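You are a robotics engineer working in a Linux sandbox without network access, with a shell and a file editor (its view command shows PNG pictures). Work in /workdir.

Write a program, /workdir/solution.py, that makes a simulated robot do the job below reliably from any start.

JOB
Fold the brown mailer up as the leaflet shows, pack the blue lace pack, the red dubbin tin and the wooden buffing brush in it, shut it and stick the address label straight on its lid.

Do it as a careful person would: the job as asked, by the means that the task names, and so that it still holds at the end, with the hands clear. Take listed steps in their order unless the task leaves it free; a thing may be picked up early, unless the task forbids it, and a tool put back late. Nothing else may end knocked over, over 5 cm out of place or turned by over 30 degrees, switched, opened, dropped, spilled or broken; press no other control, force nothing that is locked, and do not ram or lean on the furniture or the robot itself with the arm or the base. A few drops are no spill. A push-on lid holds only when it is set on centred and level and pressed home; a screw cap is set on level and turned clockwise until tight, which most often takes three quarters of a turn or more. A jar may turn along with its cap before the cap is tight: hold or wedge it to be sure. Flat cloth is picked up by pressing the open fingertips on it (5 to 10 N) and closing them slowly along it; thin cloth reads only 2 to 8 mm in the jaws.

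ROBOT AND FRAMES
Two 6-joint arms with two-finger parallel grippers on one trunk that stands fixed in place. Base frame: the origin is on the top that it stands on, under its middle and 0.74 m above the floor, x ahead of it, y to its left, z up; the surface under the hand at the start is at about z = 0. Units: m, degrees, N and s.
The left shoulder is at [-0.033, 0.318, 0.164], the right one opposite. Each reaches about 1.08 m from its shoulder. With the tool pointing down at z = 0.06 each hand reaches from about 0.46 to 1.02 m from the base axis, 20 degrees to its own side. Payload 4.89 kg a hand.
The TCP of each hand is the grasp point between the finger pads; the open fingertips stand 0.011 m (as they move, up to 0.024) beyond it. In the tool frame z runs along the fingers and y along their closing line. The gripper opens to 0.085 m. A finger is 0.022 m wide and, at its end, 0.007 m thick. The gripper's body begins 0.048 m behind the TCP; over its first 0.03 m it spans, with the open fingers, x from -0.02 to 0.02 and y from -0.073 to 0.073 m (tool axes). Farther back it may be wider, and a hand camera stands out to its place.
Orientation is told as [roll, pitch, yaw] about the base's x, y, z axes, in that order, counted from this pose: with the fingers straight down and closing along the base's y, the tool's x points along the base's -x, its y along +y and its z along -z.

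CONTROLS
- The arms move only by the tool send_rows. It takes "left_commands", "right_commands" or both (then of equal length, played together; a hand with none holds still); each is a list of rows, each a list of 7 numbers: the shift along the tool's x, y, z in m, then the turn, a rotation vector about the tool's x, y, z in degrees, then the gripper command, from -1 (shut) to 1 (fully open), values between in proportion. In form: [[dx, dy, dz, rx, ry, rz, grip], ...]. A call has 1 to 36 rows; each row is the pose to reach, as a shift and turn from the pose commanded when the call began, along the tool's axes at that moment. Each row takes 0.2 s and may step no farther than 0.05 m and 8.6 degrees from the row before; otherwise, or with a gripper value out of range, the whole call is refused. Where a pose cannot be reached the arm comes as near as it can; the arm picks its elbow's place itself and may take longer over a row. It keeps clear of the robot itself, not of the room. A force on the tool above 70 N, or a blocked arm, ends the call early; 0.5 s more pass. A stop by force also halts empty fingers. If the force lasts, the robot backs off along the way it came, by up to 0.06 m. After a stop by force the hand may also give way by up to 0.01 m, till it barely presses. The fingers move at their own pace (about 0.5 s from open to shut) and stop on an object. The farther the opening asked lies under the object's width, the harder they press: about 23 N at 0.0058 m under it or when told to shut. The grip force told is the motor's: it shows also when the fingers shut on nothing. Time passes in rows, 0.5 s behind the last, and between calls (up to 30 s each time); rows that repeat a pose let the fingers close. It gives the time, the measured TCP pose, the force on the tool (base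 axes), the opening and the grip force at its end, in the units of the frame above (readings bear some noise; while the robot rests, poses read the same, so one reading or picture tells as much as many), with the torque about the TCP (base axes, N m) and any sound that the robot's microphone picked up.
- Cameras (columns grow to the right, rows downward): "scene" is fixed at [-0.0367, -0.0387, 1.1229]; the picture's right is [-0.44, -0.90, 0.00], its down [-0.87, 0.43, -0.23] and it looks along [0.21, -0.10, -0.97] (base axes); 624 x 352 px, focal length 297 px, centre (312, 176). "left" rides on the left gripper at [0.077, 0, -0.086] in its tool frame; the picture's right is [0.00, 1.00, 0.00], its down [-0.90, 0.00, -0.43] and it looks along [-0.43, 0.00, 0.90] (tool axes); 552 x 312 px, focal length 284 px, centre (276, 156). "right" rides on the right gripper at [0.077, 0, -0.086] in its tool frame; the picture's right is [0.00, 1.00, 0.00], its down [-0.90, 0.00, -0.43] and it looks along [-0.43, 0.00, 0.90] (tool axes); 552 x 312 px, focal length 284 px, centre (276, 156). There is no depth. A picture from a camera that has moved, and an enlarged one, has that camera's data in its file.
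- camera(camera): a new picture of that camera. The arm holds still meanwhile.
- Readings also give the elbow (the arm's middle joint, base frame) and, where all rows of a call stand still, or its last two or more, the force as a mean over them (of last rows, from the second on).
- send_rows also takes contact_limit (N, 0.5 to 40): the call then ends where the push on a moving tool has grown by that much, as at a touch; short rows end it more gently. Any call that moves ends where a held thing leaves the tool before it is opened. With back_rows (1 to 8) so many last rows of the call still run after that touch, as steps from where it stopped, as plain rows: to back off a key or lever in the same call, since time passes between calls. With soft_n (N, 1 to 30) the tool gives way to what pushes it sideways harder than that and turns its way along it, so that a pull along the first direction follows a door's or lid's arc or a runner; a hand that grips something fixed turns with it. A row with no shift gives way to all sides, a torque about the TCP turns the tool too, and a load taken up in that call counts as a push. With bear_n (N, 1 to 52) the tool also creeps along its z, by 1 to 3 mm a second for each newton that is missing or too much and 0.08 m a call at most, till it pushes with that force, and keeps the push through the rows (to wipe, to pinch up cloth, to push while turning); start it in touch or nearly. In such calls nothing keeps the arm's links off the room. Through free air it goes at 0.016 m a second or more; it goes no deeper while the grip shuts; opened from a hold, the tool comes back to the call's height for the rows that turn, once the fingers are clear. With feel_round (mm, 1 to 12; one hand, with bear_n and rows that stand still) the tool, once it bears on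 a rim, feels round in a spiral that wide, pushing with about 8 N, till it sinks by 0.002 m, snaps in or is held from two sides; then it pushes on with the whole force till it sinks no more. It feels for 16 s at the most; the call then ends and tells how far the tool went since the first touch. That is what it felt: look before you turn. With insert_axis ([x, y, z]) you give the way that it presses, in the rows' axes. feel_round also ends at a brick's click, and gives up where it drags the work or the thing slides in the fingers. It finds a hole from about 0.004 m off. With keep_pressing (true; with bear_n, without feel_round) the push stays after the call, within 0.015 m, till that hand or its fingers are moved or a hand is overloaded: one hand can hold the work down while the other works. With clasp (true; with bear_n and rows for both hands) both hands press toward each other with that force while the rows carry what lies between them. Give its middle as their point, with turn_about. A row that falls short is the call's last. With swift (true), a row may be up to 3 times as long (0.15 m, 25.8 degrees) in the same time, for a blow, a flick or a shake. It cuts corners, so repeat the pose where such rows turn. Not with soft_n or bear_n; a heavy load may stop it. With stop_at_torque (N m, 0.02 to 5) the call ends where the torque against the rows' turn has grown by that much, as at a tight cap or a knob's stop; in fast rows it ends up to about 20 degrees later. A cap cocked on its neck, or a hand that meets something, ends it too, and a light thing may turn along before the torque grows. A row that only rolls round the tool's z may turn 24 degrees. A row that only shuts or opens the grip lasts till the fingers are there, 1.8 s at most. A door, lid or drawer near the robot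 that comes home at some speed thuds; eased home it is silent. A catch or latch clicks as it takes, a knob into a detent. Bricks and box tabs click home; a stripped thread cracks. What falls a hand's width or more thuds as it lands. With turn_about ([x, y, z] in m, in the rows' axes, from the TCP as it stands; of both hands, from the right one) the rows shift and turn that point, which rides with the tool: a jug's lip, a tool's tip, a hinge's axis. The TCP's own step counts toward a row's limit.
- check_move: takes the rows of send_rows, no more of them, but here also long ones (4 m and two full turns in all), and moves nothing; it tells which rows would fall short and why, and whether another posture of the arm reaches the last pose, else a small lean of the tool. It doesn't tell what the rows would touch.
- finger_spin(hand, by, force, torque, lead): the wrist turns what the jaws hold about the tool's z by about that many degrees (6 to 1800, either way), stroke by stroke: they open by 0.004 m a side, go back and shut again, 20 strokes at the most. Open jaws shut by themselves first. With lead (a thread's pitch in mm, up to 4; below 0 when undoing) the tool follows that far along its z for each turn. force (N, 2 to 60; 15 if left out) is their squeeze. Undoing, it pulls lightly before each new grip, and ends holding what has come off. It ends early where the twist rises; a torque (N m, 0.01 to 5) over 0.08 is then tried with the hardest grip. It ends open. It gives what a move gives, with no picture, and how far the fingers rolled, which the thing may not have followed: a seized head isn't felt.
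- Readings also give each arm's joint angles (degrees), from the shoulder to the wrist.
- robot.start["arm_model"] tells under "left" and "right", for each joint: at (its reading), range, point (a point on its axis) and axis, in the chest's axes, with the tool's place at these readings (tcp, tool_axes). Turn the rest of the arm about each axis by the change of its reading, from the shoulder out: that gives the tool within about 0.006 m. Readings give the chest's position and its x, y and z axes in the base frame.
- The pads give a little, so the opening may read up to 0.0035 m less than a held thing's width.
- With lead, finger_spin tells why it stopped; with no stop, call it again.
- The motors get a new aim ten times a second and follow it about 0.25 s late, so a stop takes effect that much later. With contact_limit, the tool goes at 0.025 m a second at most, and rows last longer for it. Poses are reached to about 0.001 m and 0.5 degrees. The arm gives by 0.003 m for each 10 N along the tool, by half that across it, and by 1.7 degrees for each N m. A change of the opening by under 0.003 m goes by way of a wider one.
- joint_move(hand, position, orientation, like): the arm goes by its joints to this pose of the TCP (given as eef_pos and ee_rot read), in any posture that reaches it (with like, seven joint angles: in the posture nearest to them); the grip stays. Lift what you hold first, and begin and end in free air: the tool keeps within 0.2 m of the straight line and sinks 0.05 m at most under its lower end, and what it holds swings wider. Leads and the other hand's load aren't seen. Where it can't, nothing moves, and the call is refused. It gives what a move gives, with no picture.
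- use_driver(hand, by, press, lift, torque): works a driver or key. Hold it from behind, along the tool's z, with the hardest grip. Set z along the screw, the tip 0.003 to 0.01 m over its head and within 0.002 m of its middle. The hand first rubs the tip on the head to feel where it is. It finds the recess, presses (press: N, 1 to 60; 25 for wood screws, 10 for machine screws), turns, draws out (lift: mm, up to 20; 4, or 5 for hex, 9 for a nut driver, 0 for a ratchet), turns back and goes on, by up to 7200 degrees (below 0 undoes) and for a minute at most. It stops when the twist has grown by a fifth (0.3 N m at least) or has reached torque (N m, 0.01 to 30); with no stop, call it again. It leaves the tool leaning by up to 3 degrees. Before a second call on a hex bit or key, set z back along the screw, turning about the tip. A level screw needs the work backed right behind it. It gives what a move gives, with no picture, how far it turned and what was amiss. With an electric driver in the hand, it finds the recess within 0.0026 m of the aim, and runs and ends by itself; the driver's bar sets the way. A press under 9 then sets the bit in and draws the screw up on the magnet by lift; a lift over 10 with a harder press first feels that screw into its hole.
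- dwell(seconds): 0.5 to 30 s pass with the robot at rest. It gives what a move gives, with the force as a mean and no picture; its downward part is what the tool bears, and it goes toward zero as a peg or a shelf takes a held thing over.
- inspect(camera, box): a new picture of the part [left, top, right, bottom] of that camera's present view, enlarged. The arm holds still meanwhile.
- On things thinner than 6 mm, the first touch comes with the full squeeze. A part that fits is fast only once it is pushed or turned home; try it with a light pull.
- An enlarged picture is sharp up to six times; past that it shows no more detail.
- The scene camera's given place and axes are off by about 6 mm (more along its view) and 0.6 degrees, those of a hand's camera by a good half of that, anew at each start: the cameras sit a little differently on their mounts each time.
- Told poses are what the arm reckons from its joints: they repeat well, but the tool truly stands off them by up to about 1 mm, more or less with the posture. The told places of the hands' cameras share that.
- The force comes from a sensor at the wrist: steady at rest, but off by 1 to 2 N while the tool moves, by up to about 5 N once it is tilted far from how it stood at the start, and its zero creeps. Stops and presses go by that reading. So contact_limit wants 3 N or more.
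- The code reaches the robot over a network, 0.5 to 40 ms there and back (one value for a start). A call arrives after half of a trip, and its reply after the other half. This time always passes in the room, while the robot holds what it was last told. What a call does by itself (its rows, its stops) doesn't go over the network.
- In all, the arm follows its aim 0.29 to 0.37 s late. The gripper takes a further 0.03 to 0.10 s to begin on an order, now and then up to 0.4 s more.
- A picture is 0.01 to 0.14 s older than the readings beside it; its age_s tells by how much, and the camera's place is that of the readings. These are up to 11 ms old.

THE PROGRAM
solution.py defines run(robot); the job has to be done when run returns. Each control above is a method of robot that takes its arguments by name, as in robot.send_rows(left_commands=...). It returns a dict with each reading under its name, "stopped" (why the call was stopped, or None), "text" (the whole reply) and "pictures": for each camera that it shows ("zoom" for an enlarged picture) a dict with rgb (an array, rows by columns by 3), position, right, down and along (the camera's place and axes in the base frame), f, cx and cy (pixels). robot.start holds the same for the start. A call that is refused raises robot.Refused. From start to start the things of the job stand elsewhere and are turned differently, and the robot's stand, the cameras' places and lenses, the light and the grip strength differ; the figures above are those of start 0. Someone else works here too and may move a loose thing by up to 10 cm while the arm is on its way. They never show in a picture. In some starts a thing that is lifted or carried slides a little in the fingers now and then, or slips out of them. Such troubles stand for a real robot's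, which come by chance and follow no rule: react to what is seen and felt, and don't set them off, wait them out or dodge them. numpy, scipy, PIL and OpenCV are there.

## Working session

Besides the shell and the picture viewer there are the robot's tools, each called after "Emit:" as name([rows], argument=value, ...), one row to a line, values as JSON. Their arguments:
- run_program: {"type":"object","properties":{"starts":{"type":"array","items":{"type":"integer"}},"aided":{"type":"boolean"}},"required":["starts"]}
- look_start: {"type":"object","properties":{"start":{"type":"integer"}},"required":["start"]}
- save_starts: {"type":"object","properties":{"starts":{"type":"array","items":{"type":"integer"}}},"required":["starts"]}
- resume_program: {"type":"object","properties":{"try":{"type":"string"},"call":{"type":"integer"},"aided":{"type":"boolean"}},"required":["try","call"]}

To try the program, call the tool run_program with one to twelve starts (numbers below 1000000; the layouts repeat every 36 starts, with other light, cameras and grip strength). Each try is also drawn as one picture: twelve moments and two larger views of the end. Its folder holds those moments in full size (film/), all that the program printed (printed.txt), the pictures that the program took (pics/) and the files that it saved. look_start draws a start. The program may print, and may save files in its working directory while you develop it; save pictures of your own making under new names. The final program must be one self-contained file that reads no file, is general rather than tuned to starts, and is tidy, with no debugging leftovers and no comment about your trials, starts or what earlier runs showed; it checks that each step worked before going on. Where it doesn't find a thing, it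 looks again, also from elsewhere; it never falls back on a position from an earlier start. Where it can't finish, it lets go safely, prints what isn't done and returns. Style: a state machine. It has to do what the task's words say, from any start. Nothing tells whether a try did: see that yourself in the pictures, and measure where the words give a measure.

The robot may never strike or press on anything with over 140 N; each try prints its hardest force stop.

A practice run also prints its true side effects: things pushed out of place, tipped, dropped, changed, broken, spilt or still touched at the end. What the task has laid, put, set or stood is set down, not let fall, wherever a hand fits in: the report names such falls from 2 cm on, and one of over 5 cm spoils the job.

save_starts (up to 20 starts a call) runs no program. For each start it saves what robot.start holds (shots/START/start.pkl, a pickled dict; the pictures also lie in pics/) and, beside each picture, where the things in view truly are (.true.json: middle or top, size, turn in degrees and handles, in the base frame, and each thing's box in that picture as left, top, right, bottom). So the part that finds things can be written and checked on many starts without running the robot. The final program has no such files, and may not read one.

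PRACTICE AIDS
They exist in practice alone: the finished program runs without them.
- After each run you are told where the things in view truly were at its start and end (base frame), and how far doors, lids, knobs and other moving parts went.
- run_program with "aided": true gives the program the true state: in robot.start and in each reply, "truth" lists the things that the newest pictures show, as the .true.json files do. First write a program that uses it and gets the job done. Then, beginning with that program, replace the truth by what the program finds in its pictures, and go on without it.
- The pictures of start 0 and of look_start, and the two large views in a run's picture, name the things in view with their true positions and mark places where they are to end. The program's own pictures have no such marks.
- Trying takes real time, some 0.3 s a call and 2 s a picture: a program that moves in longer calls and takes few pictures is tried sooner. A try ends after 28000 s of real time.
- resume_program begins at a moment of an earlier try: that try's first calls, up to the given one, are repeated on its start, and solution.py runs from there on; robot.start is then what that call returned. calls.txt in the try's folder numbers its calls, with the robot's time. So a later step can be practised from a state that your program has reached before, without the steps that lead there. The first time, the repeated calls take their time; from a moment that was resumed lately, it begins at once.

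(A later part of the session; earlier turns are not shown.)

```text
survey: the arm stopped: row 1 (row 1: the arm would meet the other arm; short by 0.027 m and 5.0 degrees)
survey: the arm stopped: row 23 (row 23: the arm would meet the other arm; short by 0.004 m and 8.0 degrees)
survey: the arm stopped: row 1 (row 1: the arm would meet the other arm; short by 0.03 m and 5.0 degrees)
survey: the arm stopped: row 23 (row 23: the arm would meet the other arm; short by 0.004 m and 9.0 degrees)
survey: the arm stopped: row 1 (row 1: the arm would meet the other arm; short by 0.03 m and 5.0 degrees)
The parcel is packed, shut and labelled.
t1307 calls 744 pics 244 cpu 342

start 239: the program ran to its end; ended at 1031 s after 564 calls; force stops 0; side effects: none; picture: runs/092_start239/film.png
truly, at the start (base frame, m): brown mailer middle [0.07, -0.22, 0.002], turned -87.0 degrees; blue lace pack middle [0.324, -0.642, 0.018], turned -27.0 degrees; brown mailer inside top [0.074, -0.22, 0.003], turned -87.0 degrees; red dubbin tin middle [0.364, -0.561, 0.018], turned -31.0 degrees; wooden buffing brush middle [0.395, -0.476, 0.019], turned -20.0 degrees; address label middle [0.133, 0.189, 0.075], turned -122.0 degrees; mailer leaflet middle [0.549, -0.17, 0.133], turned -83.0 degrees; brown mailer left lid wing middle [0.257, -0.089, 0.002], turned to 0.0 degrees (shut 90.0, open 0.0); brown mailer tuck flap middle [0.356, -0.205, 0.002], turned to -0.0 degrees (shut 90.0, open 0.0); brown mailer lid middle [0.263, -0.21, 0.002], turned to -0.0 degrees (shut 90.0, open 0.0); goods board middle [0.359, -0.559, 0.005], turned -23.0 degrees; brown mailer left back ear middle [0.16, -0.089, 0.002], turned to 0.0 degrees (shut 90.0, open 0.0);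 brown mailer back wall middle [0.168, -0.215, 0.002], turned to -0.0 degrees (shut 90.0, open 0.0); label feeder middle [0.164, 0.169, 0.038], turned -122.0 degrees; brown mailer right lid wing middle [0.269, -0.33, 0.002], turned to 0.0 degrees (shut 90.0, open 0.0); brown mailer left outer wall middle [0.063, -0.078, 0.002], turned to -0.0 degrees (shut 90.0, open 0.0)
truly, at the end (base frame, m): address label middle [0.282, 0.052, 0.078], turned 47.0 degrees; brown mailer lid middle [0.275, 0.039, 0.076], turned to 91.3 degrees (shut 90.0, open 0.0); brown mailer right wall top middle [0.343, 0.113, 0.079], turned to 87.5 degrees (shut 90.0, open 0.0); brown mailer left wall top middle [0.207, -0.034, 0.079], turned to 87.3 degrees (shut 90.0, open 0.0); brown mailer back wall middle [0.232, 0.079, 0.04], turned to 91.0 degrees (shut 90.0, open 0.0); brown mailer right lid wing middle [0.336, 0.108, 0.047], turned to 90.0 degrees (shut 90.0, open 0.0); brown mailer tuck flap middle [0.316, 0.001, 0.039], turned to 88.4 degrees (shut 90.0, open 0.0); brown mailer front wall middle [0.319, -0.001, 0.04], turned to 89.3 degrees (shut 90.0, open 0.0); brown mailer right inner wall middle [0.34, 0.11, 0.041], turned to 91.9 degrees (shut 90.0, open 0.0); brown mailer right outer wall middle [0.345, 0.115, 0.04], turned to 89.7 degrees (shut 90.0, open 0.0); brown mailer left lid wing middle [0.211, -0.027, 0.047], turned to 89.7 degrees (shut 90.0, open 0.0); brown mailer left inner wall middle [0.209, -0.032, 0.041], turned to 92.2 degrees (shut 90.0, open 0.0); brown mailer left outer wall middle [0.205, -0.037, 0.04], turned to 89.7 degrees (shut 90.0, open 0.0); label feeder middle [0.164, 0.169, 0.038], turned -122.0 degrees; mailer leaflet middle [0.549, -0.17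, 0.133], turned -83.0 degrees; goods board middle [0.359, -0.559, 0.005], turned -23.0 degrees
truly, parts that move: brown mailer left lid wing turns from 90 (shut) to 0 (open) degrees: 0 at the start, 0 to 155.8 on the way, 89.7 at the end; brown mailer tuck flap turns from 90 (shut) to 0 (open) degrees: -0 at the start, -0.1 to 118 on the way, 88.4 at the end; brown mailer lid turns from 90 (shut) to 0 (open) degrees: -0 at the start, -5 to 91.3 on the way, 91.3 at the end; brown mailer left back ear turns from 90 (shut) to 0 (open) degrees: 0 at the start, -37.3 to 90 on the way, 89.5 at the end; brown mailer back wall turns from 90 (shut) to 0 (open) degrees: -0 at the start, -0 to 150.3 on the way, 91 at the end; brown mailer right lid wing turns from 90 (shut) to 0 (open) degrees: 0 at the start, 0 to 156 on the way, 90 at the end; brown mailer left outer wall turns from 90 (shut) to 0 (open) degrees: -0 at the start, -0 to 90.3 on the way, 89.7 at the end; brown mailer left inner wall turns from 90 (shut) to 0 (open) degrees: 0 at the start, 0 to 109.5 on the way, 92.2 at the end
stow: what the hand held has slipped out
verify: the step 'pack' did not work
The parcel is packed, shut and labelled.
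t1031 calls 564 pics 196 cpu 178

start 240: the program ran to its end; ended at 956 s after 506 calls; force stops 0; side effects: none; picture: runs/092_start240/film.png
truly, at the start (base frame, m): brown mailer middle [0.303, -0.341, 0.002], turned 96.0 degrees; blue lace pack middle [0.099, -0.828, 0.018], turned 4.0 degrees; brown mailer inside top [0.299, -0.341, 0.003], turned 96.0 degrees; red dubbin tin middle [0.091, -0.738, 0.018], turned 0.0 degrees; wooden buffing brush middle [0.073, -0.65, 0.019], turned 11.0 degrees; address label middle [0.109, 0.101, 0.075], turned -101.0 degrees; brown mailer left inner wall middle [0.325, -0.565, 0.002], turned to 0.0 degrees (shut 90.0, open 0.0); goods board middle [0.086, -0.739, 0.005], turned 8.0 degrees; brown mailer right inner wall middle [0.28, -0.117, 0.002], turned to 0.0 degrees (shut 90.0, open 0.0); brown mailer right wall top middle [0.284, -0.158, 0.002], turned to 0.0 degrees (shut 90.0, open 0.0); brown mailer left wall top middle [0.321, -0.524, 0.002], turned to 0.0 degrees (shut 90.0, open 0.0); brown mailer right front ear middle [0.386, -0.205, 0.002], turned to -0.0 degrees (shut 90.0, open 0.0); brown mailer right outer wall middle [0.288, -0.2, 0.002], turned to -0.0 degrees (shut 90.0, open 0.0); mailer leaflet middle [0.581, -0.268, 0.133], turned -87.0 degrees; brown mailer left outer wall middle [0.317, -0.482, 0.002], turned to -0.0 degrees (shut 90.0, open 0.0); brown mailer left back ear middle [0.22, -0.476, 0.002], turned to 0.0 degrees (shut 90.0, open 0.0)
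truly, at the end (base frame, m): address label middle [0.405, 0.26, 0.078], turned 42.0 degrees; brown mailer lid middle [0.392, 0.245, 0.076], turned to 91.3 degrees (shut 90.0, open 0.0); brown mailer right wall top middle [0.468, 0.311, 0.079], turned to 88.0 degrees (shut 90.0, open 0.0); brown mailer left wall top middle [0.317, 0.179, 0.079], turned to 87.9 degrees (shut 90.0, open 0.0); brown mailer right lid wing middle [0.46, 0.307, 0.047], turned to 89.8 degrees (shut 90.0, open 0.0); brown mailer back wall middle [0.354, 0.289, 0.04], turned to 91.0 degrees (shut 90.0, open 0.0); brown mailer tuck flap middle [0.429, 0.203, 0.039], turned to 88.4 degrees (shut 90.0, open 0.0); brown mailer front wall middle [0.431, 0.2, 0.04], turned to 89.3 degrees (shut 90.0, open 0.0); brown mailer right inner wall middle [0.465, 0.309, 0.041], turned to 91.4 degrees (shut 90.0, open 0.0); brown mailer right outer wall middle [0.47, 0.313, 0.04], turned to 89.7 degrees (shut 90.0, open 0.0); brown mailer left lid wing middle [0.322, 0.186, 0.047], turned to 89.4 degrees (shut 90.0, open 0.0); brown mailer left inner wall middle [0.32, 0.182, 0.041], turned to 91.6 degrees (shut 90.0, open 0.0); brown mailer left outer wall middle [0.314, 0.177, 0.04], turned to 89.7 degrees (shut 90.0, open 0.0); mailer leaflet middle [0.581, -0.268, 0.133], turned -87.0 degrees; label feeder middle [0.144, 0.094, 0.038], turned -100.0 degrees
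truly, parts that move: brown mailer left inner wall turns from 90 (shut) to 0 (open) degrees: 0 at the start, 0 to 107.3 on the way, 91.6 at the end; brown mailer right inner wall turns from 90 (shut) to 0 (open) degrees: 0 at the start, 0 to 109.9 on the way, 91.4 at the end; brown mailer right wall top turns from 90 (shut) to 0 (open) degrees: 0 at the start, -0.8 to 98.4 on the way, 88 at the end; brown mailer left wall top turns from 90 (shut) to 0 (open) degrees: 0 at the start, 0 to 96.9 on the way, 87.9 at the end; brown mailer right front ear turns from 90 (shut) to 0 (open) degrees: -0 at the start, -31.3 to 90 on the way, 89.5 at the end; brown mailer right outer wall turns from 90 (shut) to 0 (open) degrees: -0 at the start, -0.2 to 90.3 on the way, 89.7 at the end; brown mailer left outer wall turns from 90 (shut) to 0 (open) degrees: -0 at the start, -0 to 90.3 on the way, 89.7 at the end; brown mailer left back ear turns from 90 (shut) to 0 (open) degrees: 0 at the start, -41.2 to 90 on the way, 89.5 at the end
The parcel is packed, shut and labelled.
t956 calls 506 pics 181 cpu 179

start 241: the program ran to its end; ended at 1140 s after 574 calls; force stops 0; side effects: none; picture: runs/092_start241/film.png
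truly, at the start (base frame, m): brown mailer middle [0.075, -0.234, 0.002], turned -29.0 degrees; blue lace pack middle [0.322, -0.768, 0.018], turned 46.0 degrees; brown mailer inside top [0.076, -0.23, 0.003], turned -29.0 degrees; red dubbin tin middle [0.256, -0.706, 0.018], turned 42.0 degrees; wooden buffing brush middle [0.183, -0.653, 0.019], turned 53.0 degrees; address label middle [0.08, 0.139, 0.075], turned -72.0 degrees; mailer leaflet middle [0.507, -0.257, 0.133], turned -90.0 degrees; brown mailer right lid wing middle [0.274, -0.124, 0.002], turned to 0.0 degrees (shut 90.0, open 0.0); goods board middle [0.252, -0.71, 0.005], turned 50.0 degrees; brown mailer right back ear middle [0.232, -0.211, 0.002], turned to 0.0 degrees (shut 90.0, open 0.0); brown mailer tuck flap middle [0.213, 0.016, 0.002], turned to -0.0 degrees (shut 90.0, open 0.0); brown mailer lid middle [0.169, -0.065, 0.002], turned to -0.0 degrees (shut 90.0, open 0.0); brown mailer right inner wall middle [0.271, -0.343, 0.002], turned to 0.0 degrees (shut 90.0, open 0.0)
truly, at the end (base frame, m): address label middle [0.342, 0.016, 0.078], turned -152.0 degrees; brown mailer lid middle [0.351, 0.026, 0.076], turned to 91.6 degrees (shut 90.0, open 0.0); brown mailer right wall top middle [0.262, -0.021, 0.079], turned to 88.6 degrees (shut 90.0, open 0.0); brown mailer left wall top middle [0.438, 0.074, 0.079], turned to 88.4 degrees (shut 90.0, open 0.0); brown mailer back wall middle [0.378, -0.025, 0.04], turned to 90.7 degrees (shut 90.0, open 0.0); brown mailer right lid wing middle [0.27, -0.019, 0.047], turned to 90.5 degrees (shut 90.0, open 0.0); brown mailer tuck flap middle [0.324, 0.076, 0.039], turned to 88.0 degrees (shut 90.0, open 0.0); brown mailer front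 wall middle [0.322, 0.079, 0.04], turned to 89.3 degrees (shut 90.0, open 0.0); brown mailer right inner wall middle [0.265, -0.019, 0.041], turned to 90.9 degrees (shut 90.0, open 0.0); brown mailer right outer wall middle [0.259, -0.023, 0.04], turned to 89.7 degrees (shut 90.0, open 0.0); brown mailer left lid wing middle [0.433, 0.068, 0.047], turned to 89.3 degrees (shut 90.0, open 0.0); brown mailer left inner wall middle [0.435, 0.072, 0.041], turned to 91.1 degrees (shut 90.0, open 0.0); brown mailer left outer wall middle [0.441, 0.075, 0.04], turned to 89.7 degrees (shut 90.0, open 0.0); mailer leaflet middle [0.507, -0.257, 0.133], turned -90.0 degrees; label feeder middle [0.116, 0.151, 0.038], turned -73.0 degrees
truly, parts that move: brown mailer right lid wing turns from 90 (shut) to 0 (open) degrees: 0 at the start, 0 to 157.1 on the way, 90.5 at the end; brown mailer right back ear turns from 90 (shut) to 0 (open) degrees: 0 at the start, -35.2 to 90 on the way, 89.5 at the end; brown mailer tuck flap turns from 90 (shut) to 0 (open) degrees: -0 at the start, -0 to 114.4 on the way, 88 at the end; brown mailer lid turns from 90 (shut) to 0 (open) degrees: -0 at the start, -4.4 to 91.6 on the way, 91.6 at the end; brown mailer right inner wall turns from 90 (shut) to 0 (open) degrees: 0 at the start, 0 to 109.8 on the way, 90.9 at the end; brown mailer back wall turns from 90 (shut) to 0 (open) degrees: -0 at the start, -0 to 149.9 on the way, 90.7 at the end; brown mailer left lid wing turns from 90 (shut) to 0 (open) degrees: 0 at the start, 0 to 155 on the way, 89.3 at the end; brown mailer left back ear turns from 90 (shut) to 0 (open) degrees: 0 at the start, -35.2 to 90 on the way, 89.5 at the end
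The parcel is packed, shut and labelled.
t1140 calls 574 pics 206 cpu 257

start 244: the program ran to its end; ended at 920 s after 500 calls; force stops 0; side effects: none; picture: runs/092_start244/film.png
truly, at the start (base frame, m): brown mailer middle [0.264, -0.175, 0.002], turned 120.0 degrees; blue lace pack middle [0.12, -0.674, 0.018], turned -79.0 degrees; brown mailer inside top [0.261, -0.177, 0.003], turned 120.0 degrees; red dubbin tin middle [0.208, -0.655, 0.018], turned -83.0 degrees; wooden buffing brush middle [0.294, -0.627, 0.019], turned -72.0 degrees; address label middle [0.105, 0.16, 0.075], turned -76.0 degrees; mailer leaflet middle [0.561, -0.169, 0.133], turned -89.0 degrees; goods board middle [0.207, -0.651, 0.005], turned -75.0 degrees; brown mailer front wall middle [0.348, -0.126, 0.002], turned to 0.0 degrees (shut 90.0, open 0.0); brown mailer right front ear middle [0.284, -0.018, 0.002], turned to -0.0 degrees (shut 90.0, open 0.0); brown mailer left front ear middle [0.411, -0.236, 0.002], turned to -0.0 degrees (shut 90.0, open 0.0); brown mailer right outer wall middle [0.193, -0.053, 0.002], turned to -0.0 degrees (shut 90.0, open 0.0); brown mailer left outer wall middle [0.336, -0.298, 0.002], turned to -0.0 degrees (shut 90.0, open 0.0); brown mailer right wall top middle [0.172, -0.017, 0.002], turned to 0.0 degrees (shut 90.0, open 0.0); brown mailer left wall top middle [0.357, -0.334, 0.002], turned to 0.0 degrees (shut 90.0, open 0.0); brown mailer right inner wall middle [0.151, 0.019, 0.002], turned to 0.0 degrees (shut 90.0, open 0.0)
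truly, at the end (base frame, m): address label middle [0.411, 0.214, 0.078], turned 85.0 degrees; brown mailer lid middle [0.412, 0.2, 0.076], turned to 91.3 degrees (shut 90.0, open 0.0); brown mailer right wall top middle [0.421, 0.3, 0.079], turned to 87.5 degrees (shut 90.0, open 0.0); brown mailer left wall top middle [0.403, 0.1, 0.079], turned to 87.8 degrees (shut 90.0, open 0.0); brown mailer back wall middle [0.354, 0.205, 0.04], turned to 91.0 degrees (shut 90.0, open 0.0); brown mailer right lid wing middle [0.418, 0.292, 0.047], turned to 90.4 degrees (shut 90.0, open 0.0); brown mailer tuck flap middle [0.468, 0.195, 0.039], turned to 88.4 degrees (shut 90.0, open 0.0); brown mailer front wall middle [0.471, 0.195, 0.04], turned to 89.3 degrees (shut 90.0, open 0.0); brown mailer right inner wall middle [0.42, 0.296, 0.041], turned to 91.9 degrees (shut 90.0, open 0.0); brown mailer right outer wall middle [0.421, 0.303, 0.04], turned to 89.7 degrees (shut 90.0, open 0.0); brown mailer left lid wing middle [0.402, 0.109, 0.047], turned to 90.5 degrees (shut 90.0, open 0.0); brown mailer left inner wall middle [0.403, 0.104, 0.041], turned to 91.7 degrees (shut 90.0, open 0.0); brown mailer left outer wall middle [0.403, 0.097, 0.04], turned to 89.7 degrees (shut 90.0, open 0.0); label feeder middle [0.141, 0.169, 0.038], turned -76.0 degrees; mailer leaflet middle [0.561, -0.169, 0.133], turned -89.0 degrees
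truly, parts that move: brown mailer front wall turns from 90 (shut) to 0 (open) degrees: 0 at the start, 0 to 148.7 on the way, 89.3 at the end; brown mailer right front ear turns from 90 (shut) to 0 (open) degrees: -0 at the start, -33.9 to 90 on the way, 89.5 at the end; brown mailer left front ear turns from 90 (shut) to 0 (open) degrees: -0 at the start, -33.9 to 90 on the way, 89.5 at the end; brown mailer right outer wall turns from 90 (shut) to 0 (open) degrees: -0 at the start, -0.2 to 90.3 on the way, 89.7 at the end; brown mailer left outer wall turns from 90 (shut) to 0 (open) degrees: -0 at the start, -0 to 90.3 on the way, 89.7 at the end; brown mailer right wall top turns from 90 (shut) to 0 (open) degrees: 0 at the start, -0.9 to 98 on the way, 87.5 at the end; brown mailer left wall top turns from 90 (shut) to 0 (open) degrees: 0 at the start, 0 to 97.6 on the way, 87.8 at the end; brown mailer right inner wall turns from 90 (shut) to 0 (open) degrees: 0 at the start, 0 to 109.5 on the way, 91.9 at the end
The parcel is packed, shut and labelled.
t920 calls 500 pics 178 cpu 156

start 219: the program ran to its end; ended at 899 s after 502 calls; force stops 0; side effects: none; picture: runs/092_start219/film.png
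truly, at the start (base frame, m): brown mailer middle [0.214, 0.37, 0.002], turned 104.0 degrees; blue lace pack middle [0.145, 0.87, 0.018], turned 130.0 degrees; brown mailer inside top [0.21, 0.369, 0.003], turned 104.0 degrees; red dubbin tin middle [0.077, 0.811, 0.018], turned 126.0 degrees; address label middle [0.2, -0.017, 0.075], turned 71.0 degrees; goods board middle [0.08, 0.807, 0.005], turned 134.0 degrees; brown mailer left inner wall middle [0.266, 0.151, 0.002], turned to 0.0 degrees (shut 90.0, open 0.0); brown mailer left wall top middle [0.257, 0.191, 0.002], turned to 0.0 degrees (shut 90.0, open 0.0); label feeder middle [0.165, -0.005, 0.038], turned 71.0 degrees; brown mailer left front ear middle [0.337, 0.269, 0.002], turned to -0.0 degrees (shut 90.0, open 0.0); brown mailer left outer wall middle [0.247, 0.232, 0.002], turned to -0.0 degrees (shut 90.0, open 0.0); brown mailer right inner wall middle [0.161, 0.588, 0.002], turned to 0.0 degrees (shut 90.0, open 0.0); brown mailer right wall top middle [0.171, 0.548, 0.002], turned to 0.0 degrees (shut 90.0, open 0.0); brown mailer left back ear middle [0.15, 0.224, 0.002], turned to 0.0 degrees (shut 90.0, open 0.0); brown mailer right outer wall middle [0.18, 0.508, 0.002], turned to -0.0 degrees (shut 90.0, open 0.0); brown mailer right front ear middle [0.278, 0.515, 0.002], turned to -0.0 degrees (shut 90.0, open 0.0)
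truly, at the end (base frame, m): address label middle [0.34, 0.193, 0.078], turned 36.0 degrees; brown mailer lid middle [0.329, 0.183, 0.076], turned to 91.3 degrees (shut 90.0, open 0.0); brown mailer right wall top middle [0.411, 0.242, 0.079], turned to 85.6 degrees (shut 90.0, open 0.0); brown mailer left wall top middle [0.248, 0.124, 0.079], turned to 86.4 degrees (shut 90.0, open 0.0); brown mailer right lid wing middle [0.403, 0.238, 0.047], turned to 89.3 degrees (shut 90.0, open 0.0); brown mailer back wall middle [0.295, 0.23, 0.04], turned to 91.0 degrees (shut 90.0, open 0.0); brown mailer tuck flap middle [0.362, 0.137, 0.039], turned to 88.4 degrees (shut 90.0, open 0.0); brown mailer front wall middle [0.364, 0.135, 0.04], turned to 89.3 degrees (shut 90.0, open 0.0); brown mailer right inner wall middle [0.408, 0.239, 0.041], turned to 93.8 degrees (shut 90.0, open 0.0); brown mailer right outer wall middle [0.414, 0.243, 0.04], turned to 89.7 degrees (shut 90.0, open 0.0); brown mailer left lid wing middle [0.254, 0.131, 0.047], turned to 89.5 degrees (shut 90.0, open 0.0); brown mailer left inner wall middle [0.251, 0.127, 0.041], turned to 93.1 degrees (shut 90.0, open 0.0); brown mailer left outer wall middle [0.245, 0.122, 0.04], turned to 89.7 degrees (shut 90.0, open 0.0); label feeder middle [0.165, -0.006, 0.038], turned 71.0 degrees
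truly, parts that move: brown mailer left inner wall turns from 90 (shut) to 0 (open) degrees: 0 at the start, 0 to 109.4 on the way, 93.1 at the end; brown mailer left wall top turns from 90 (shut) to 0 (open) degrees: 0 at the start, -0.2 to 91.6 on the way, 86.4 at the end; brown mailer left front ear turns from 90 (shut) to 0 (open) degrees: -0 at the start, -20.2 to 90 on the way, 89.5 at the end; brown mailer left outer wall turns from 90 (shut) to 0 (open) degrees: -0 at the start, -0 to 90.3 on the way, 89.7 at the end; brown mailer right inner wall turns from 90 (shut) to 0 (open) degrees: 0 at the start, 0 to 109.8 on the way, 93.8 at the end; brown mailer right wall top turns from 90 (shut) to 0 (open) degrees: 0 at the start, -0.9 to 89.5 on the way, 85.6 at the end; brown mailer left back ear turns from 90 (shut) to 0 (open) degrees: 0 at the start, -28.1 to 89.6 on the way, 89.5 at the end; brown mailer right outer wall turns from 90 (shut) to 0 (open) degrees: -0 at the start, -0.2 to 90.3 on the way, 89.7 at the end
peel: the feeder has moved
The parcel is packed, shut and labelled.
t899 calls 502 pics 184 cpu 109

start 223: the program ran to its end; ended at 806 s after 471 calls; force stops 0; side effects: none; picture: runs/092_start223/film.png
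truly, at the start (base frame, m): brown mailer middle [0.21, 0.321, 0.002], turned 77.0 degrees; blue lace pack middle [0.144, 0.82, 0.018], turned 150.0 degrees; brown mailer inside top [0.206, 0.322, 0.003], turned 77.0 degrees; red dubbin tin middle [0.1, 0.741, 0.018], turned 146.0 degrees; wooden buffing brush middle [0.064, 0.658, 0.019], turned 157.0 degrees; address label middle [0.198, -0.07, 0.075], turned 78.0 degrees; goods board middle [0.104, 0.739, 0.005], turned 154.0 degrees; brown mailer left front ear middle [0.274, 0.176, 0.002], turned to -0.0 degrees (shut 90.0, open 0.0); brown mailer right inner wall middle [0.262, 0.54, 0.002], turned to 0.0 degrees (shut 90.0, open 0.0); brown mailer right wall top middle [0.252, 0.5, 0.002], turned to 0.0 degrees (shut 90.0, open 0.0); label feeder middle [0.162, -0.063, 0.038], turned 78.0 degrees; brown mailer front wall middle [0.304, 0.298, 0.002], turned to 0.0 degrees (shut 90.0, open 0.0); brown mailer left inner wall middle [0.158, 0.102, 0.002], turned to 0.0 degrees (shut 90.0, open 0.0); brown mailer left wall top middle [0.167, 0.142, 0.002], turned to 0.0 degrees (shut 90.0, open 0.0); brown mailer left outer wall middle [0.177, 0.183, 0.002], turned to -0.0 degrees (shut 90.0, open 0.0); brown mailer right outer wall middle [0.243, 0.459, 0.002], turned to -0.0 degrees (shut 90.0, open 0.0)
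truly, at the end (base frame, m): address label middle [0.322, 0.122, 0.078], turned 11.0 degrees; brown mailer lid middle [0.307, 0.117, 0.076], turned to 91.3 degrees (shut 90.0, open 0.0); brown mailer right wall top middle [0.406, 0.135, 0.079], turned to 85.9 degrees (shut 90.0, open 0.0); brown mailer left wall top middle [0.209, 0.098, 0.079], turned to 86.5 degrees (shut 90.0, open 0.0); brown mailer back wall middle [0.296, 0.174, 0.04], turned to 91.0 degrees (shut 90.0, open 0.0); brown mailer right lid wing middle [0.397, 0.136, 0.047], turned to 89.6 degrees (shut 90.0, open 0.0); brown mailer tuck flap middle [0.318, 0.061, 0.039], turned to 88.4 degrees (shut 90.0, open 0.0); brown mailer front wall middle [0.318, 0.058, 0.04], turned to 89.3 degrees (shut 90.0, open 0.0); brown mailer right inner wall middle [0.402, 0.134, 0.041], turned to 93.5 degrees (shut 90.0, open 0.0); brown mailer right outer wall middle [0.409, 0.136, 0.04], turned to 89.7 degrees (shut 90.0, open 0.0); brown mailer left lid wing middle [0.216, 0.101, 0.047], turned to 89.6 degrees (shut 90.0, open 0.0); brown mailer left inner wall middle [0.212, 0.099, 0.041], turned to 92.9 degrees (shut 90.0, open 0.0); brown mailer left outer wall middle [0.205, 0.097, 0.04], turned to 89.7 degrees (shut 90.0, open 0.0); label feeder middle [0.162, -0.063, 0.038], turned 78.0 degrees
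truly, parts that move: brown mailer left front ear turns from 90 (shut) to 0 (open) degrees: -0 at the start, -28.8 to 89.6 on the way, 89.5 at the end; brown mailer right inner wall turns from 90 (shut) to 0 (open) degrees: 0 at the start, 0 to 110 on the way, 93.5 at the end; brown mailer right wall top turns from 90 (shut) to 0 (open) degrees: 0 at the start, -0.8 to 88.6 on the way, 85.9 at the end; brown mailer front wall turns from 90 (shut) to 0 (open) degrees: 0 at the start, 0 to 147.5 on the way, 89.3 at the end; brown mailer left inner wall turns from 90 (shut) to 0 (open) degrees: 0 at the start, 0 to 110.2 on the way, 92.9 at the end; brown mailer left wall top turns from 90 (shut) to 0 (open) degrees: 0 at the start, -0.1 to 91.6 on the way, 86.5 at the end; brown mailer left outer wall turns from 90 (shut) to 0 (open) degrees: -0 at the start, -0 to 90.3 on the way, 89.7 at the end; brown mailer right outer wall turns from 90 (shut) to 0 (open) degrees: -0 at the start, -0.1 to 90.3 on the way, 89.7 at the end
The parcel is packed, shut and labelled.
t806 calls 471 pics 174 cpu 98
```

```bash
cd /workdir; wc -l src/*.py; cat src/e_rig.py
```

```text
   241 src/a_geom.py
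   121 src/b_mailer.py
   452 src/c_strokes.py
   548 src/d_plan.py
   247 src/e_rig.py
   387 src/f_sight.py
   370 src/g_eyes.py
   395 src/h_job.py
  2761 total


# --------------------------------------------------------------------------
# Moving the hands
# --------------------------------------------------------------------------

GIVE = 0.3  # mm that the arm yields for each newton along the tool
FIRM = 16.0  # N of grip that hold the goods; the full grip may crush them


def command(start, T, gap):
    return [float(value) for value in (*(inv(start) @ T)[:3, 3] / 1000, *turn_between(start, T), 2 * gap / OPEN - 1)]


def is_slight(shortfall):
    short = re.search(r"short by ([\d.]+) m and ([\d.]+)", shortfall)
    return bool(short) and float(short[1]) < 0.011 and float(short[2]) < 5


class Rig:
    """The robot, moved through keys (pose, finger gap) in the base frame."""

    def __init__(self, robot, room):
        self.robot, self.room, self.reading = robot, room, robot.start
        self.aim = {hand: self.at(hand) for hand in HANDS}
        self.gap = {hand: min(self.opening(hand), OPEN) for hand in HANDS}
        self.shut = dict.fromkeys(HANDS, 0.0)  # the gap that is asked for where a key has none
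        self.loads = {}  # hand: (balls in the tool's frame, their radius) for what it carries
        self.heard = ""

    def at(self, hand):
        axes = Rotation.from_euler("xyz", self.reading[f"{hand}_ee_rot"], degrees=True).as_matrix() @ DOWN
        return pose(1000 * np.array(self.reading[f"{hand}_eef_pos"]), axes)

    def opening(self, hand):
        return 1000 * self.reading[f"{hand}_finger_gap"]

    def force(self, hand):
        return np.array(self.reading[f"{hand}_contact_force"])

    def squeeze(self, hand):
        return self.reading[f"{hand}_grip_force"]

    def angles(self, hand):
        read, aimed = np.delete(self.reading[f"{hand}_joint angles"], 2), joints(hand, self.aim[hand], 12)
        read[4] = 180 - read[4] if hand == "left" else read[4]
        return np.where(np.isnan(aimed), read, aimed)

    def balls(self, hand):
        return arm_shape(hand, self.angles(hand), self.gap[hand])[1]

    def send(self, rows, **options):
        """Plays rows {hand: keys}. Returns whether an asked-for touch ended them."""
        while any(rows.values()):
            count = min(np.argmax([norm(turn_between(self.aim[hand], T)) > 165 for T, _ in keys[:36]] + [True])
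                        for hand, keys in rows.items())
            commands = {f"{hand}_commands": self.commands(hand, keys[:count]) for hand, keys in rows.items()}
            self.reading = self.robot.send_rows(**commands, **options)
            self.heard += self.reading.get("heard", "")
            stopped = self.reading["stopped"] or next(
                (text for name, text in self.reading.items() if "out of reach" in name), None)
            if stopped:
                return self.go_on(stopped, rows, count, options)
            rows = {hand: keys[count:] for hand, keys in rows.items()}
        return False

    def go_on(self, stopped, rows, count, options):
        """Deals with a call that ended early. Card that springs off the fingers ends one, and
        so does a row that falls a little short: after these the rows go on."""
        idle = {hand: [(self.aim[hand], self.gap[hand])] for hand in HANDS if hand not in rows}
        self.aim.update({hand: self.at(hand) for hand in (HANDS if self.reading["stopped"] else rows)})
        if "as was asked" in stopped:
            return True
        sprung = "left the tool" in stopped
        if sprung and any(hand in self.loads for hand in rows):
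            raise Trouble("what the hand held has slipped out")
        if not sprung and not is_slight(stopped):
            raise (Cramped if "short by" in stopped else Trouble)(f"the arm stopped: {stopped}")
        if any(norm(keys[0][0][:3, 3] - self.aim[hand][:3, 3]) > 2 for hand, keys in idle.items()):
            self.move(idle, 60)
        done = int(re.search(r"\d+|$", stopped)[0] or count) - sprung
        rest = {hand: keys[done:] for hand, keys in rows.items()}
        self.gap.update({hand: keys[0][1] for hand, keys in rest.items() if keys})
        return self.move(rest, 245, **options)

    def commands(self, hand, keys):
        start, rows = self.aim[hand], []
        for T, gap in keys:
            if abs(gap - self.gap[hand]) > 3.2 or gap == 0:
                self.gap[hand] = gap
            rows.append(command(start, T, self.gap[hand]))
            self.aim[hand] = T
        return rows

    def rehearse(self, hand, keys):
        """Asks the robot whether it would take a hand through these keys."""
        keys = thinned(keys)
        rows = [command(self.aim[hand], *keys[k]) for k in np.linspace(0, len(keys) - 1, min(len(keys), 36), dtype=int)]
        for name, text in self.robot.check_move(**{f"{hand}_commands": rows}).items():
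            if "fall short" in name and not is_slight(text):
                raise Cramped(f"the arm would stop: {text}")

    def move(self, ways, speed=100.0, settle=0, **options):
        """Moves the hands together through their keys {hand: keys}, at up to speed mm/s."""
        rows = {hand: [(self.aim[hand], self.gap[hand])] for hand in ways}
        for keys in zip(*ways.values()):
            pairs = [(rows[hand][-1], (T, gap or self.shut[hand])) for hand, (T, gap) in zip(ways, keys)]
            need = max(max(norm(B[:3, 3] - A[:3, 3]) / (0.2 * speed), norm(turn_between(A, B)) / 8.2)
                       for (A, _), (B, _) in pairs)
            count = max(1, int(np.ceil(need - 1e-6)))
            for hand, ((A, a), (B, b)) in zip(ways, pairs):
                rows[hand] += [(blend(A, B, u), a + u * (b - a)) for u in np.arange(1, count + 1) / count]
        return self.send({hand: keys[1:] + keys[-1:] * settle for hand, keys in rows.items()}, **options)

    def nudge(self, hand, shift, speed=30.0, **options):
        return self.move({hand: [(shifted(self.aim[hand], shift), self.gap[hand])]}, speed, **options)

    def fingers(self, hand, gap):
        self.move({hand: [(self.aim[hand], gap)]}, settle=1)

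    def grip(self, hand, width):
        """Shuts the fingers, firmly but no harder, on something at most this wide. Returns whether they hold it."""
        gap = width + 2.0
        while gap > 10:
            self.gap[hand] = gap = gap - (2 if self.squeeze(hand) > 4 else 3.5)
            self.fingers(hand, gap)
            if self.squeeze(hand) > FIRM:
                self.shut[hand] = gap
                return self.opening(hand) < width + 6
        return False

    def unload(self, hand):
        self.shut[hand] = 0.0
        del self.loads[hand]

    def dwell(self, seconds):
        self.reading = self.robot.dwell(seconds=seconds)

    def routes(self, moves, berth):
        """The routes for moves (hand, joint angles, gap) made one after the other, or None."""
        boxes = self.room.card(as_seen=berth < 5)
        arms = {hand: (self.angles(hand), self.gap[hand]) for hand in HANDS}
        legs = []
        for hand, q, gap in moves:
            other = arm_shape(OTHER[hand], *arms[OTHER[hand]])[1]
            if arms_gap(arm_shape(hand, q, gap)[1], other) < -5:
                return None
            legs.append((hand, arms[hand][0], q, max(gap, arms[hand][1]), other))
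            arms[hand] = q, gap
        routes = []
        for hand, start, end, gap, other in legs:
            load = self.loads.get(hand)
            routes.append(find_route(lambda q: self.room.travel_gap(hand, q, gap, other, boxes, load), start, end, berth))
            if routes[-1] is None:
                return None
        return routes

    def follow(self, hand, route, gap):
        """Takes a hand along a route. Small errors add up on a long way, so its aim is then taken afresh."""
        poses = arm_shape(hand, route, gap)[0]
        kept = [0]
        for k in range(1, len(poses) - 1):
            A, B = poses[kept[-1]], poses[k + 1]
            if norm(B[:3, 3] - A[:3, 3]) > 96 or norm(turn_between(A, B)) > 16.4 or \
                    np.abs(route[k + 1] - route[kept[-1]])[:5].max() > 14:
                kept.append(k)
        if np.ptp(route, axis=0).max() > 0.01 or gap != self.gap[hand]:
            self.move({hand: [(poses[k], gap) for k in kept[1:] + [-1]]}, 240, settle=3)
            self.aim[hand] = self.at(hand)

    def rests(self, hand, balls):
        """Postures in which an arm keeps clear of the other one's balls, the nearest first."""
        now = self.angles(hand)
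        postures = np.vstack([now, RESTS + now * (0, 0, 0, 0, 0, 1)])
        boxes = self.room.card()
        clear = self.room.travel_gap(hand, postures[:, None], self.gap[hand], balls, boxes).min(1)
        clear[0] = clear[0] if self.aim[hand][2, 3] > 300 else -np.inf
        cost = cramp(clear, 0) + np.abs(postures - now).max(1)
        return [(hand, postures[k], self.gap[hand]) for k in np.argsort(cost) if np.isfinite(cost[k])]

    def travel(self, strokes, alone=False):
        if not self.try_travel(strokes, alone):
            raise Cramped("the arms find no clear way")

    def try_travel(self, strokes, alone=False):
        """Takes hands through free air to the first of their keys {hand: keys}.
        Unless one is to move alone, a hand without keys gets out of their way."""
        goals = {hand: (hand, joints(hand, keys[0][0], 4), keys[0][1]) for hand, keys in strokes.items()}
        if np.isnan([q for _, q, _ in goals.values()]).any():
            return False
        orders = list(itertools.permutations(goals.values())) if alone or len(goals) == 2 else []
        for hand in () if alone else goals:
            last = [goals[OTHER[hand]]] if len(goals) == 2 else []
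            for rest in self.rests(OTHER[hand], key_balls(hand, strokes[hand]))[:4]:
                orders.append([rest, goals[hand], *last])
                orders += [[aside, rest, goals[hand], *last] for aside in self.rests(hand, arm_shape(*rest)[1][None])[:1]]
        for berth, moves in itertools.product((22, 11, 5, 2), orders):
            routes = self.routes(moves, berth)
            if routes:
                for (hand, _, gap), route in zip(moves, routes):
                    self.follow(hand, route, gap)
                return True
        return False

    def press(self, hand, on, force):
        """Presses the fingertips down with about this force on what is expected at the key `on`."""
        free = self.force(hand)[2]
        self.move({hand: [(shifted(on[0], -GIVE * force * Z), on[1])]}, 30, settle=1)
        for _ in range(6):
            missing = force - (self.force(hand)[2] - free)
            if abs(missing) < 1.5 + 0.15 * force:
                return
            self.nudge(hand, -GIVE * missing * Z, settle=1)
        raise Trouble("the fingers do not bear where they should")

    def slide(self, hand, keys, force):
        """Moves pressed fingertips along with a steady force, and lifts them off."""
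        self.move({hand: keys}, 70, bear_n=force)
        self.nudge(hand, 12 * Z, settle=2)
        self.aim[hand] = self.at(hand)

    def feel(self, hand, on):
        """How much higher than at the key `on` the fingertips meet what is under them."""
        self.press(hand, on, 5)
        return self.at(hand)[2, 3] - on[0][2, 3]

    def back_off(self, hand, wider):
        """Opens a hand that may be touching something, and draws it back and up as far as there is room."""
        def clearance(T, boxes):
            gap = self.room.travel_gap(hand, joints(hand, T, 2), self.gap[hand], self.balls(OTHER[hand]), boxes)
            return np.nan_to_num(gap, nan=-1000, neginf=-1000)

        def attempt(T, gap):
            with contextlib.suppress(Trouble):
                return not self.move({hand: [(T, gap)]}, 60, settle=1)

        self.aim[hand] = self.at(hand)
        if wider and clearance(self.aim[hand], self.room.card()) < 8:
            attempt(self.aim[hand], min(self.opening(hand) + wider, OPEN))
        for _ in range(6):
            here, back = self.aim[hand], -self.aim[hand][:3, 2]
            ways = [shifted(here, shift) for shift in (30 * back + 4 * Z, 20 * back + 20 * Z, 30 * Z)]
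            ways += sorted((shifted(here, 20 * (Z + heading(way))) for way in range(0, 360, 45)),
                           key=lambda T: -clearance(T, []))[:3]
            ways = [T for T in ways if clearance(T, []) > np.clip(clearance(here, []), -100, 0) - 2]
            if clearance(here, self.room.card()) >= 8 or not any(attempt(T, self.gap[hand]) for T in ways):
                break
```

```bash
cd /workdir; tail -30 runs/092_start220/trace.txt | cut -c1-260; echo; head -30 runs/092_start238/trace.txt | cut -c1-260
```

```text
#472 t929 verify l=91/87 tf=88 p3 c0
#475 t929 plan @327,181,40 p0 c1
#475 t929 peel l p4 c1
#487 t950 stick l p3 c1
#500 t975 verify 15,3,-1 t2 label 16,2,-1 p3 c1
#504 t978 plan @326,181,40 p0 c0
#504 t978 smooth l !!Cramped: the arm stopped: row 1 (row 1: the arm would meet the other arm; short by 0.016 m and 1.0 degrees) [arrive/travel/try_travel/follow/move] p0 c0
#505 t979 recover p0 c0
#505 t979 plan @326,181,40 p3 c4
#508 t979 drag l@ to 311,168,40 !!Cramped: the arm stopped: row 1 (row 1: the arm would meet the other arm; short by 0.047 m and 3.0 degrees) [travel/try_travel/follow/move/send] p0 c0
#509 t984 recover p0 c0
#509 t984 plan @326,181,40 p3 c4
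#512 t984 drag l@ to 311,168,40 !!Cramped: the arm stopped: row 1 (row 1: the arm would meet the other arm; short by 0.047 m and 3.0 degrees) [travel/try_travel/follow/move/send] p0 c0
#513 t990 recover p0 c0
#513 t990 plan @327,181,40 p3 c4
#516 t990 drag l@ to 311,168,40 !!Cramped: the arm stopped: row 1 (row 1: the arm would meet the other arm; short by 0.047 m and 3.0 degrees) [travel/try_travel/follow/move/send] p0 c0
#517 t996 recover p0 c0
#517 t996 plan @327,181,40 p3 c4
#520 t996 drag l@ to 311,168,40 !!Cramped: the arm stopped: row 1 (row 1: the arm would meet the other arm; short by 0.047 m and 3.0 degrees) [travel/try_travel/follow/move/send] p0 c0
#521 t1001 recover p0 c0
#521 t1001 plan @326,181,40 p3 c4
#524 t1001 drag l@ to 311,168,40 !!Cramped: the arm stopped: row 1 (row 1: the arm would meet the other arm; short by 0.047 m and 3.0 degrees) [travel/try_travel/follow/move/send] p0 c0
#525 t1006 recover p0 c0
#525 t1006 plan @326,181,40 p3 c3
#528 t1006 drag l@ to 311,168,40 !!Cramped: the arm stopped: row 1 (row 1: the arm would meet the other arm; short by 0.047 m and 3.0 degrees) [travel/try_travel/follow/move/send] p0 c0
#529 t1010 recover p0 c0
#529 t1010 plan @326,181,40 p3 c2
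#532 t1010 drag l@ to 339,166,40 !!Cramped: the arm stopped: row 1 (row 1: the arm would meet the other arm; short by 0.047 m and 3.0 degrees) [travel/try_travel/follow/move/send] p0 c0
#533 t1013 recover p0 c0
#533 t1013 finish p0 c0

#0 t0 survey !!Cramped: the arm stopped: row 1 (row 1: the arm would meet the other arm; short by 0.003 m and 6.0 degrees) [survey/calibrate/look_at/<genexpr>/try_travel] table -155,-965,670,1025 walls -1000,-990,695,1050 [] l(-1,8,-0) b(-1,-1,-0) f(-4,8,0) lp
#29 t72 recover p0 c0
#29 t72 survey !!Cramped: the arm stopped: row 1 (row 1: the arm would meet the other arm; short by 0.027 m and 5.0 degrees) [survey/look_at/<genexpr>/try_travel/follow] table -135,-955,665,685 walls -208,-955,665,685 [] l(-1,8,-0) b(-1,-1,-0) f(-4,8,0) lp(-0,
#33 t73 recover p0 c0
#69 t107 survey !!Cramped: the arm stopped: row 23 (row 23: the arm would meet the other arm; short by 0.004 m and 8.0 degrees) [survey/calibrate/look_at/<genexpr>/try_travel] table -150,-965,665,1025 walls -1000,-990,690,1050 [] l(-2,7,-0) b(-1,-2,-0) f(-5,4,
#100 t176 recover p0 c0
#100 t176 survey !!Cramped: the arm stopped: row 1 (row 1: the arm would meet the other arm; short by 0.03 m and 5.0 degrees) [survey/look_at/<genexpr>/try_travel/follow] table -135,-960,665,685 walls -207,-960,665,685 [] l(-2,7,-0) b(-1,-2,-0) f(-5,4,0) lp(-0
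#104 t177 recover p0 c0
#142 t213 survey !!Cramped: the arm stopped: row 23 (row 23: the arm would meet the other arm; short by 0.004 m and 9.0 degrees) [survey/calibrate/look_at/<genexpr>/try_travel] table -150,-965,665,1025 walls -1000,-990,690,1050 [] l(-3,6,-0) b(-1,-2,-0) f(-4,4
#173 t281 recover p0 c0
#173 t281 survey !!Cramped: the arm stopped: row 1 (row 1: the arm would meet the other arm; short by 0.03 m and 5.0 degrees) [survey/look_at/<genexpr>/try_travel/follow] table -135,-955,665,685 walls -1000,-955,665,685 [] l(-3,6,-0) b(-1,-2,-0) f(-4,4,0) lp(1
#177 t282 recover p0 c0
#213 t316 survey table -140,-970,670,1020 walls -1000,-995,695,1045 ['-40,880', '175,890'] l(-1,1,-0) b(1,-0,-0) f(1,-1,-0) lp(1,-1,-1) dt(0,1,-9) bb(-1,-0,-0) @102,-203,-113 p22 c13
#257 t415 plan @102,-203,-113 p0 c200
#257 t415 drag l@ to 76,-208,-103 p2 c0
#265 t459 plan @77,-208,-103 p3 c11
#268 t459 drag l_ to -23,-228,-106 p1 c0
#277 t488 plan @-13,-225,-108 p2 c0
   #299 stop: stopped in row 3 (right hand): the held thing left the tool; the commanded pose is now the
#279 t488 front_wall r p4 c6
#302 t545 verify fw=87 rfe=-13 lfe=-13/-9 p3 c0
#305 t545 plan @-12,-226,-107 p0 c2
#305 t545 drag r> to 328,-186,85 p2 c0
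#315 t571 plan @327,-187,85 p3 c1
   #340 stop: stopped in row 3 (left hand): the held thing left the tool; the commanded pose is now the 
#318 t571 lift_lid r ERR(2,3,-1) p4 c0
#341 t617 verify ERR(3,-1,-1) bw=57 p3 c0
#344 t617 plan @329,-184,85 ERR(3,-1,-1) p0 c3
#344 t617 drag r> to 289,-44,85 p2 c0
#353 t639 plan @289,-45,86 p3 c0
```

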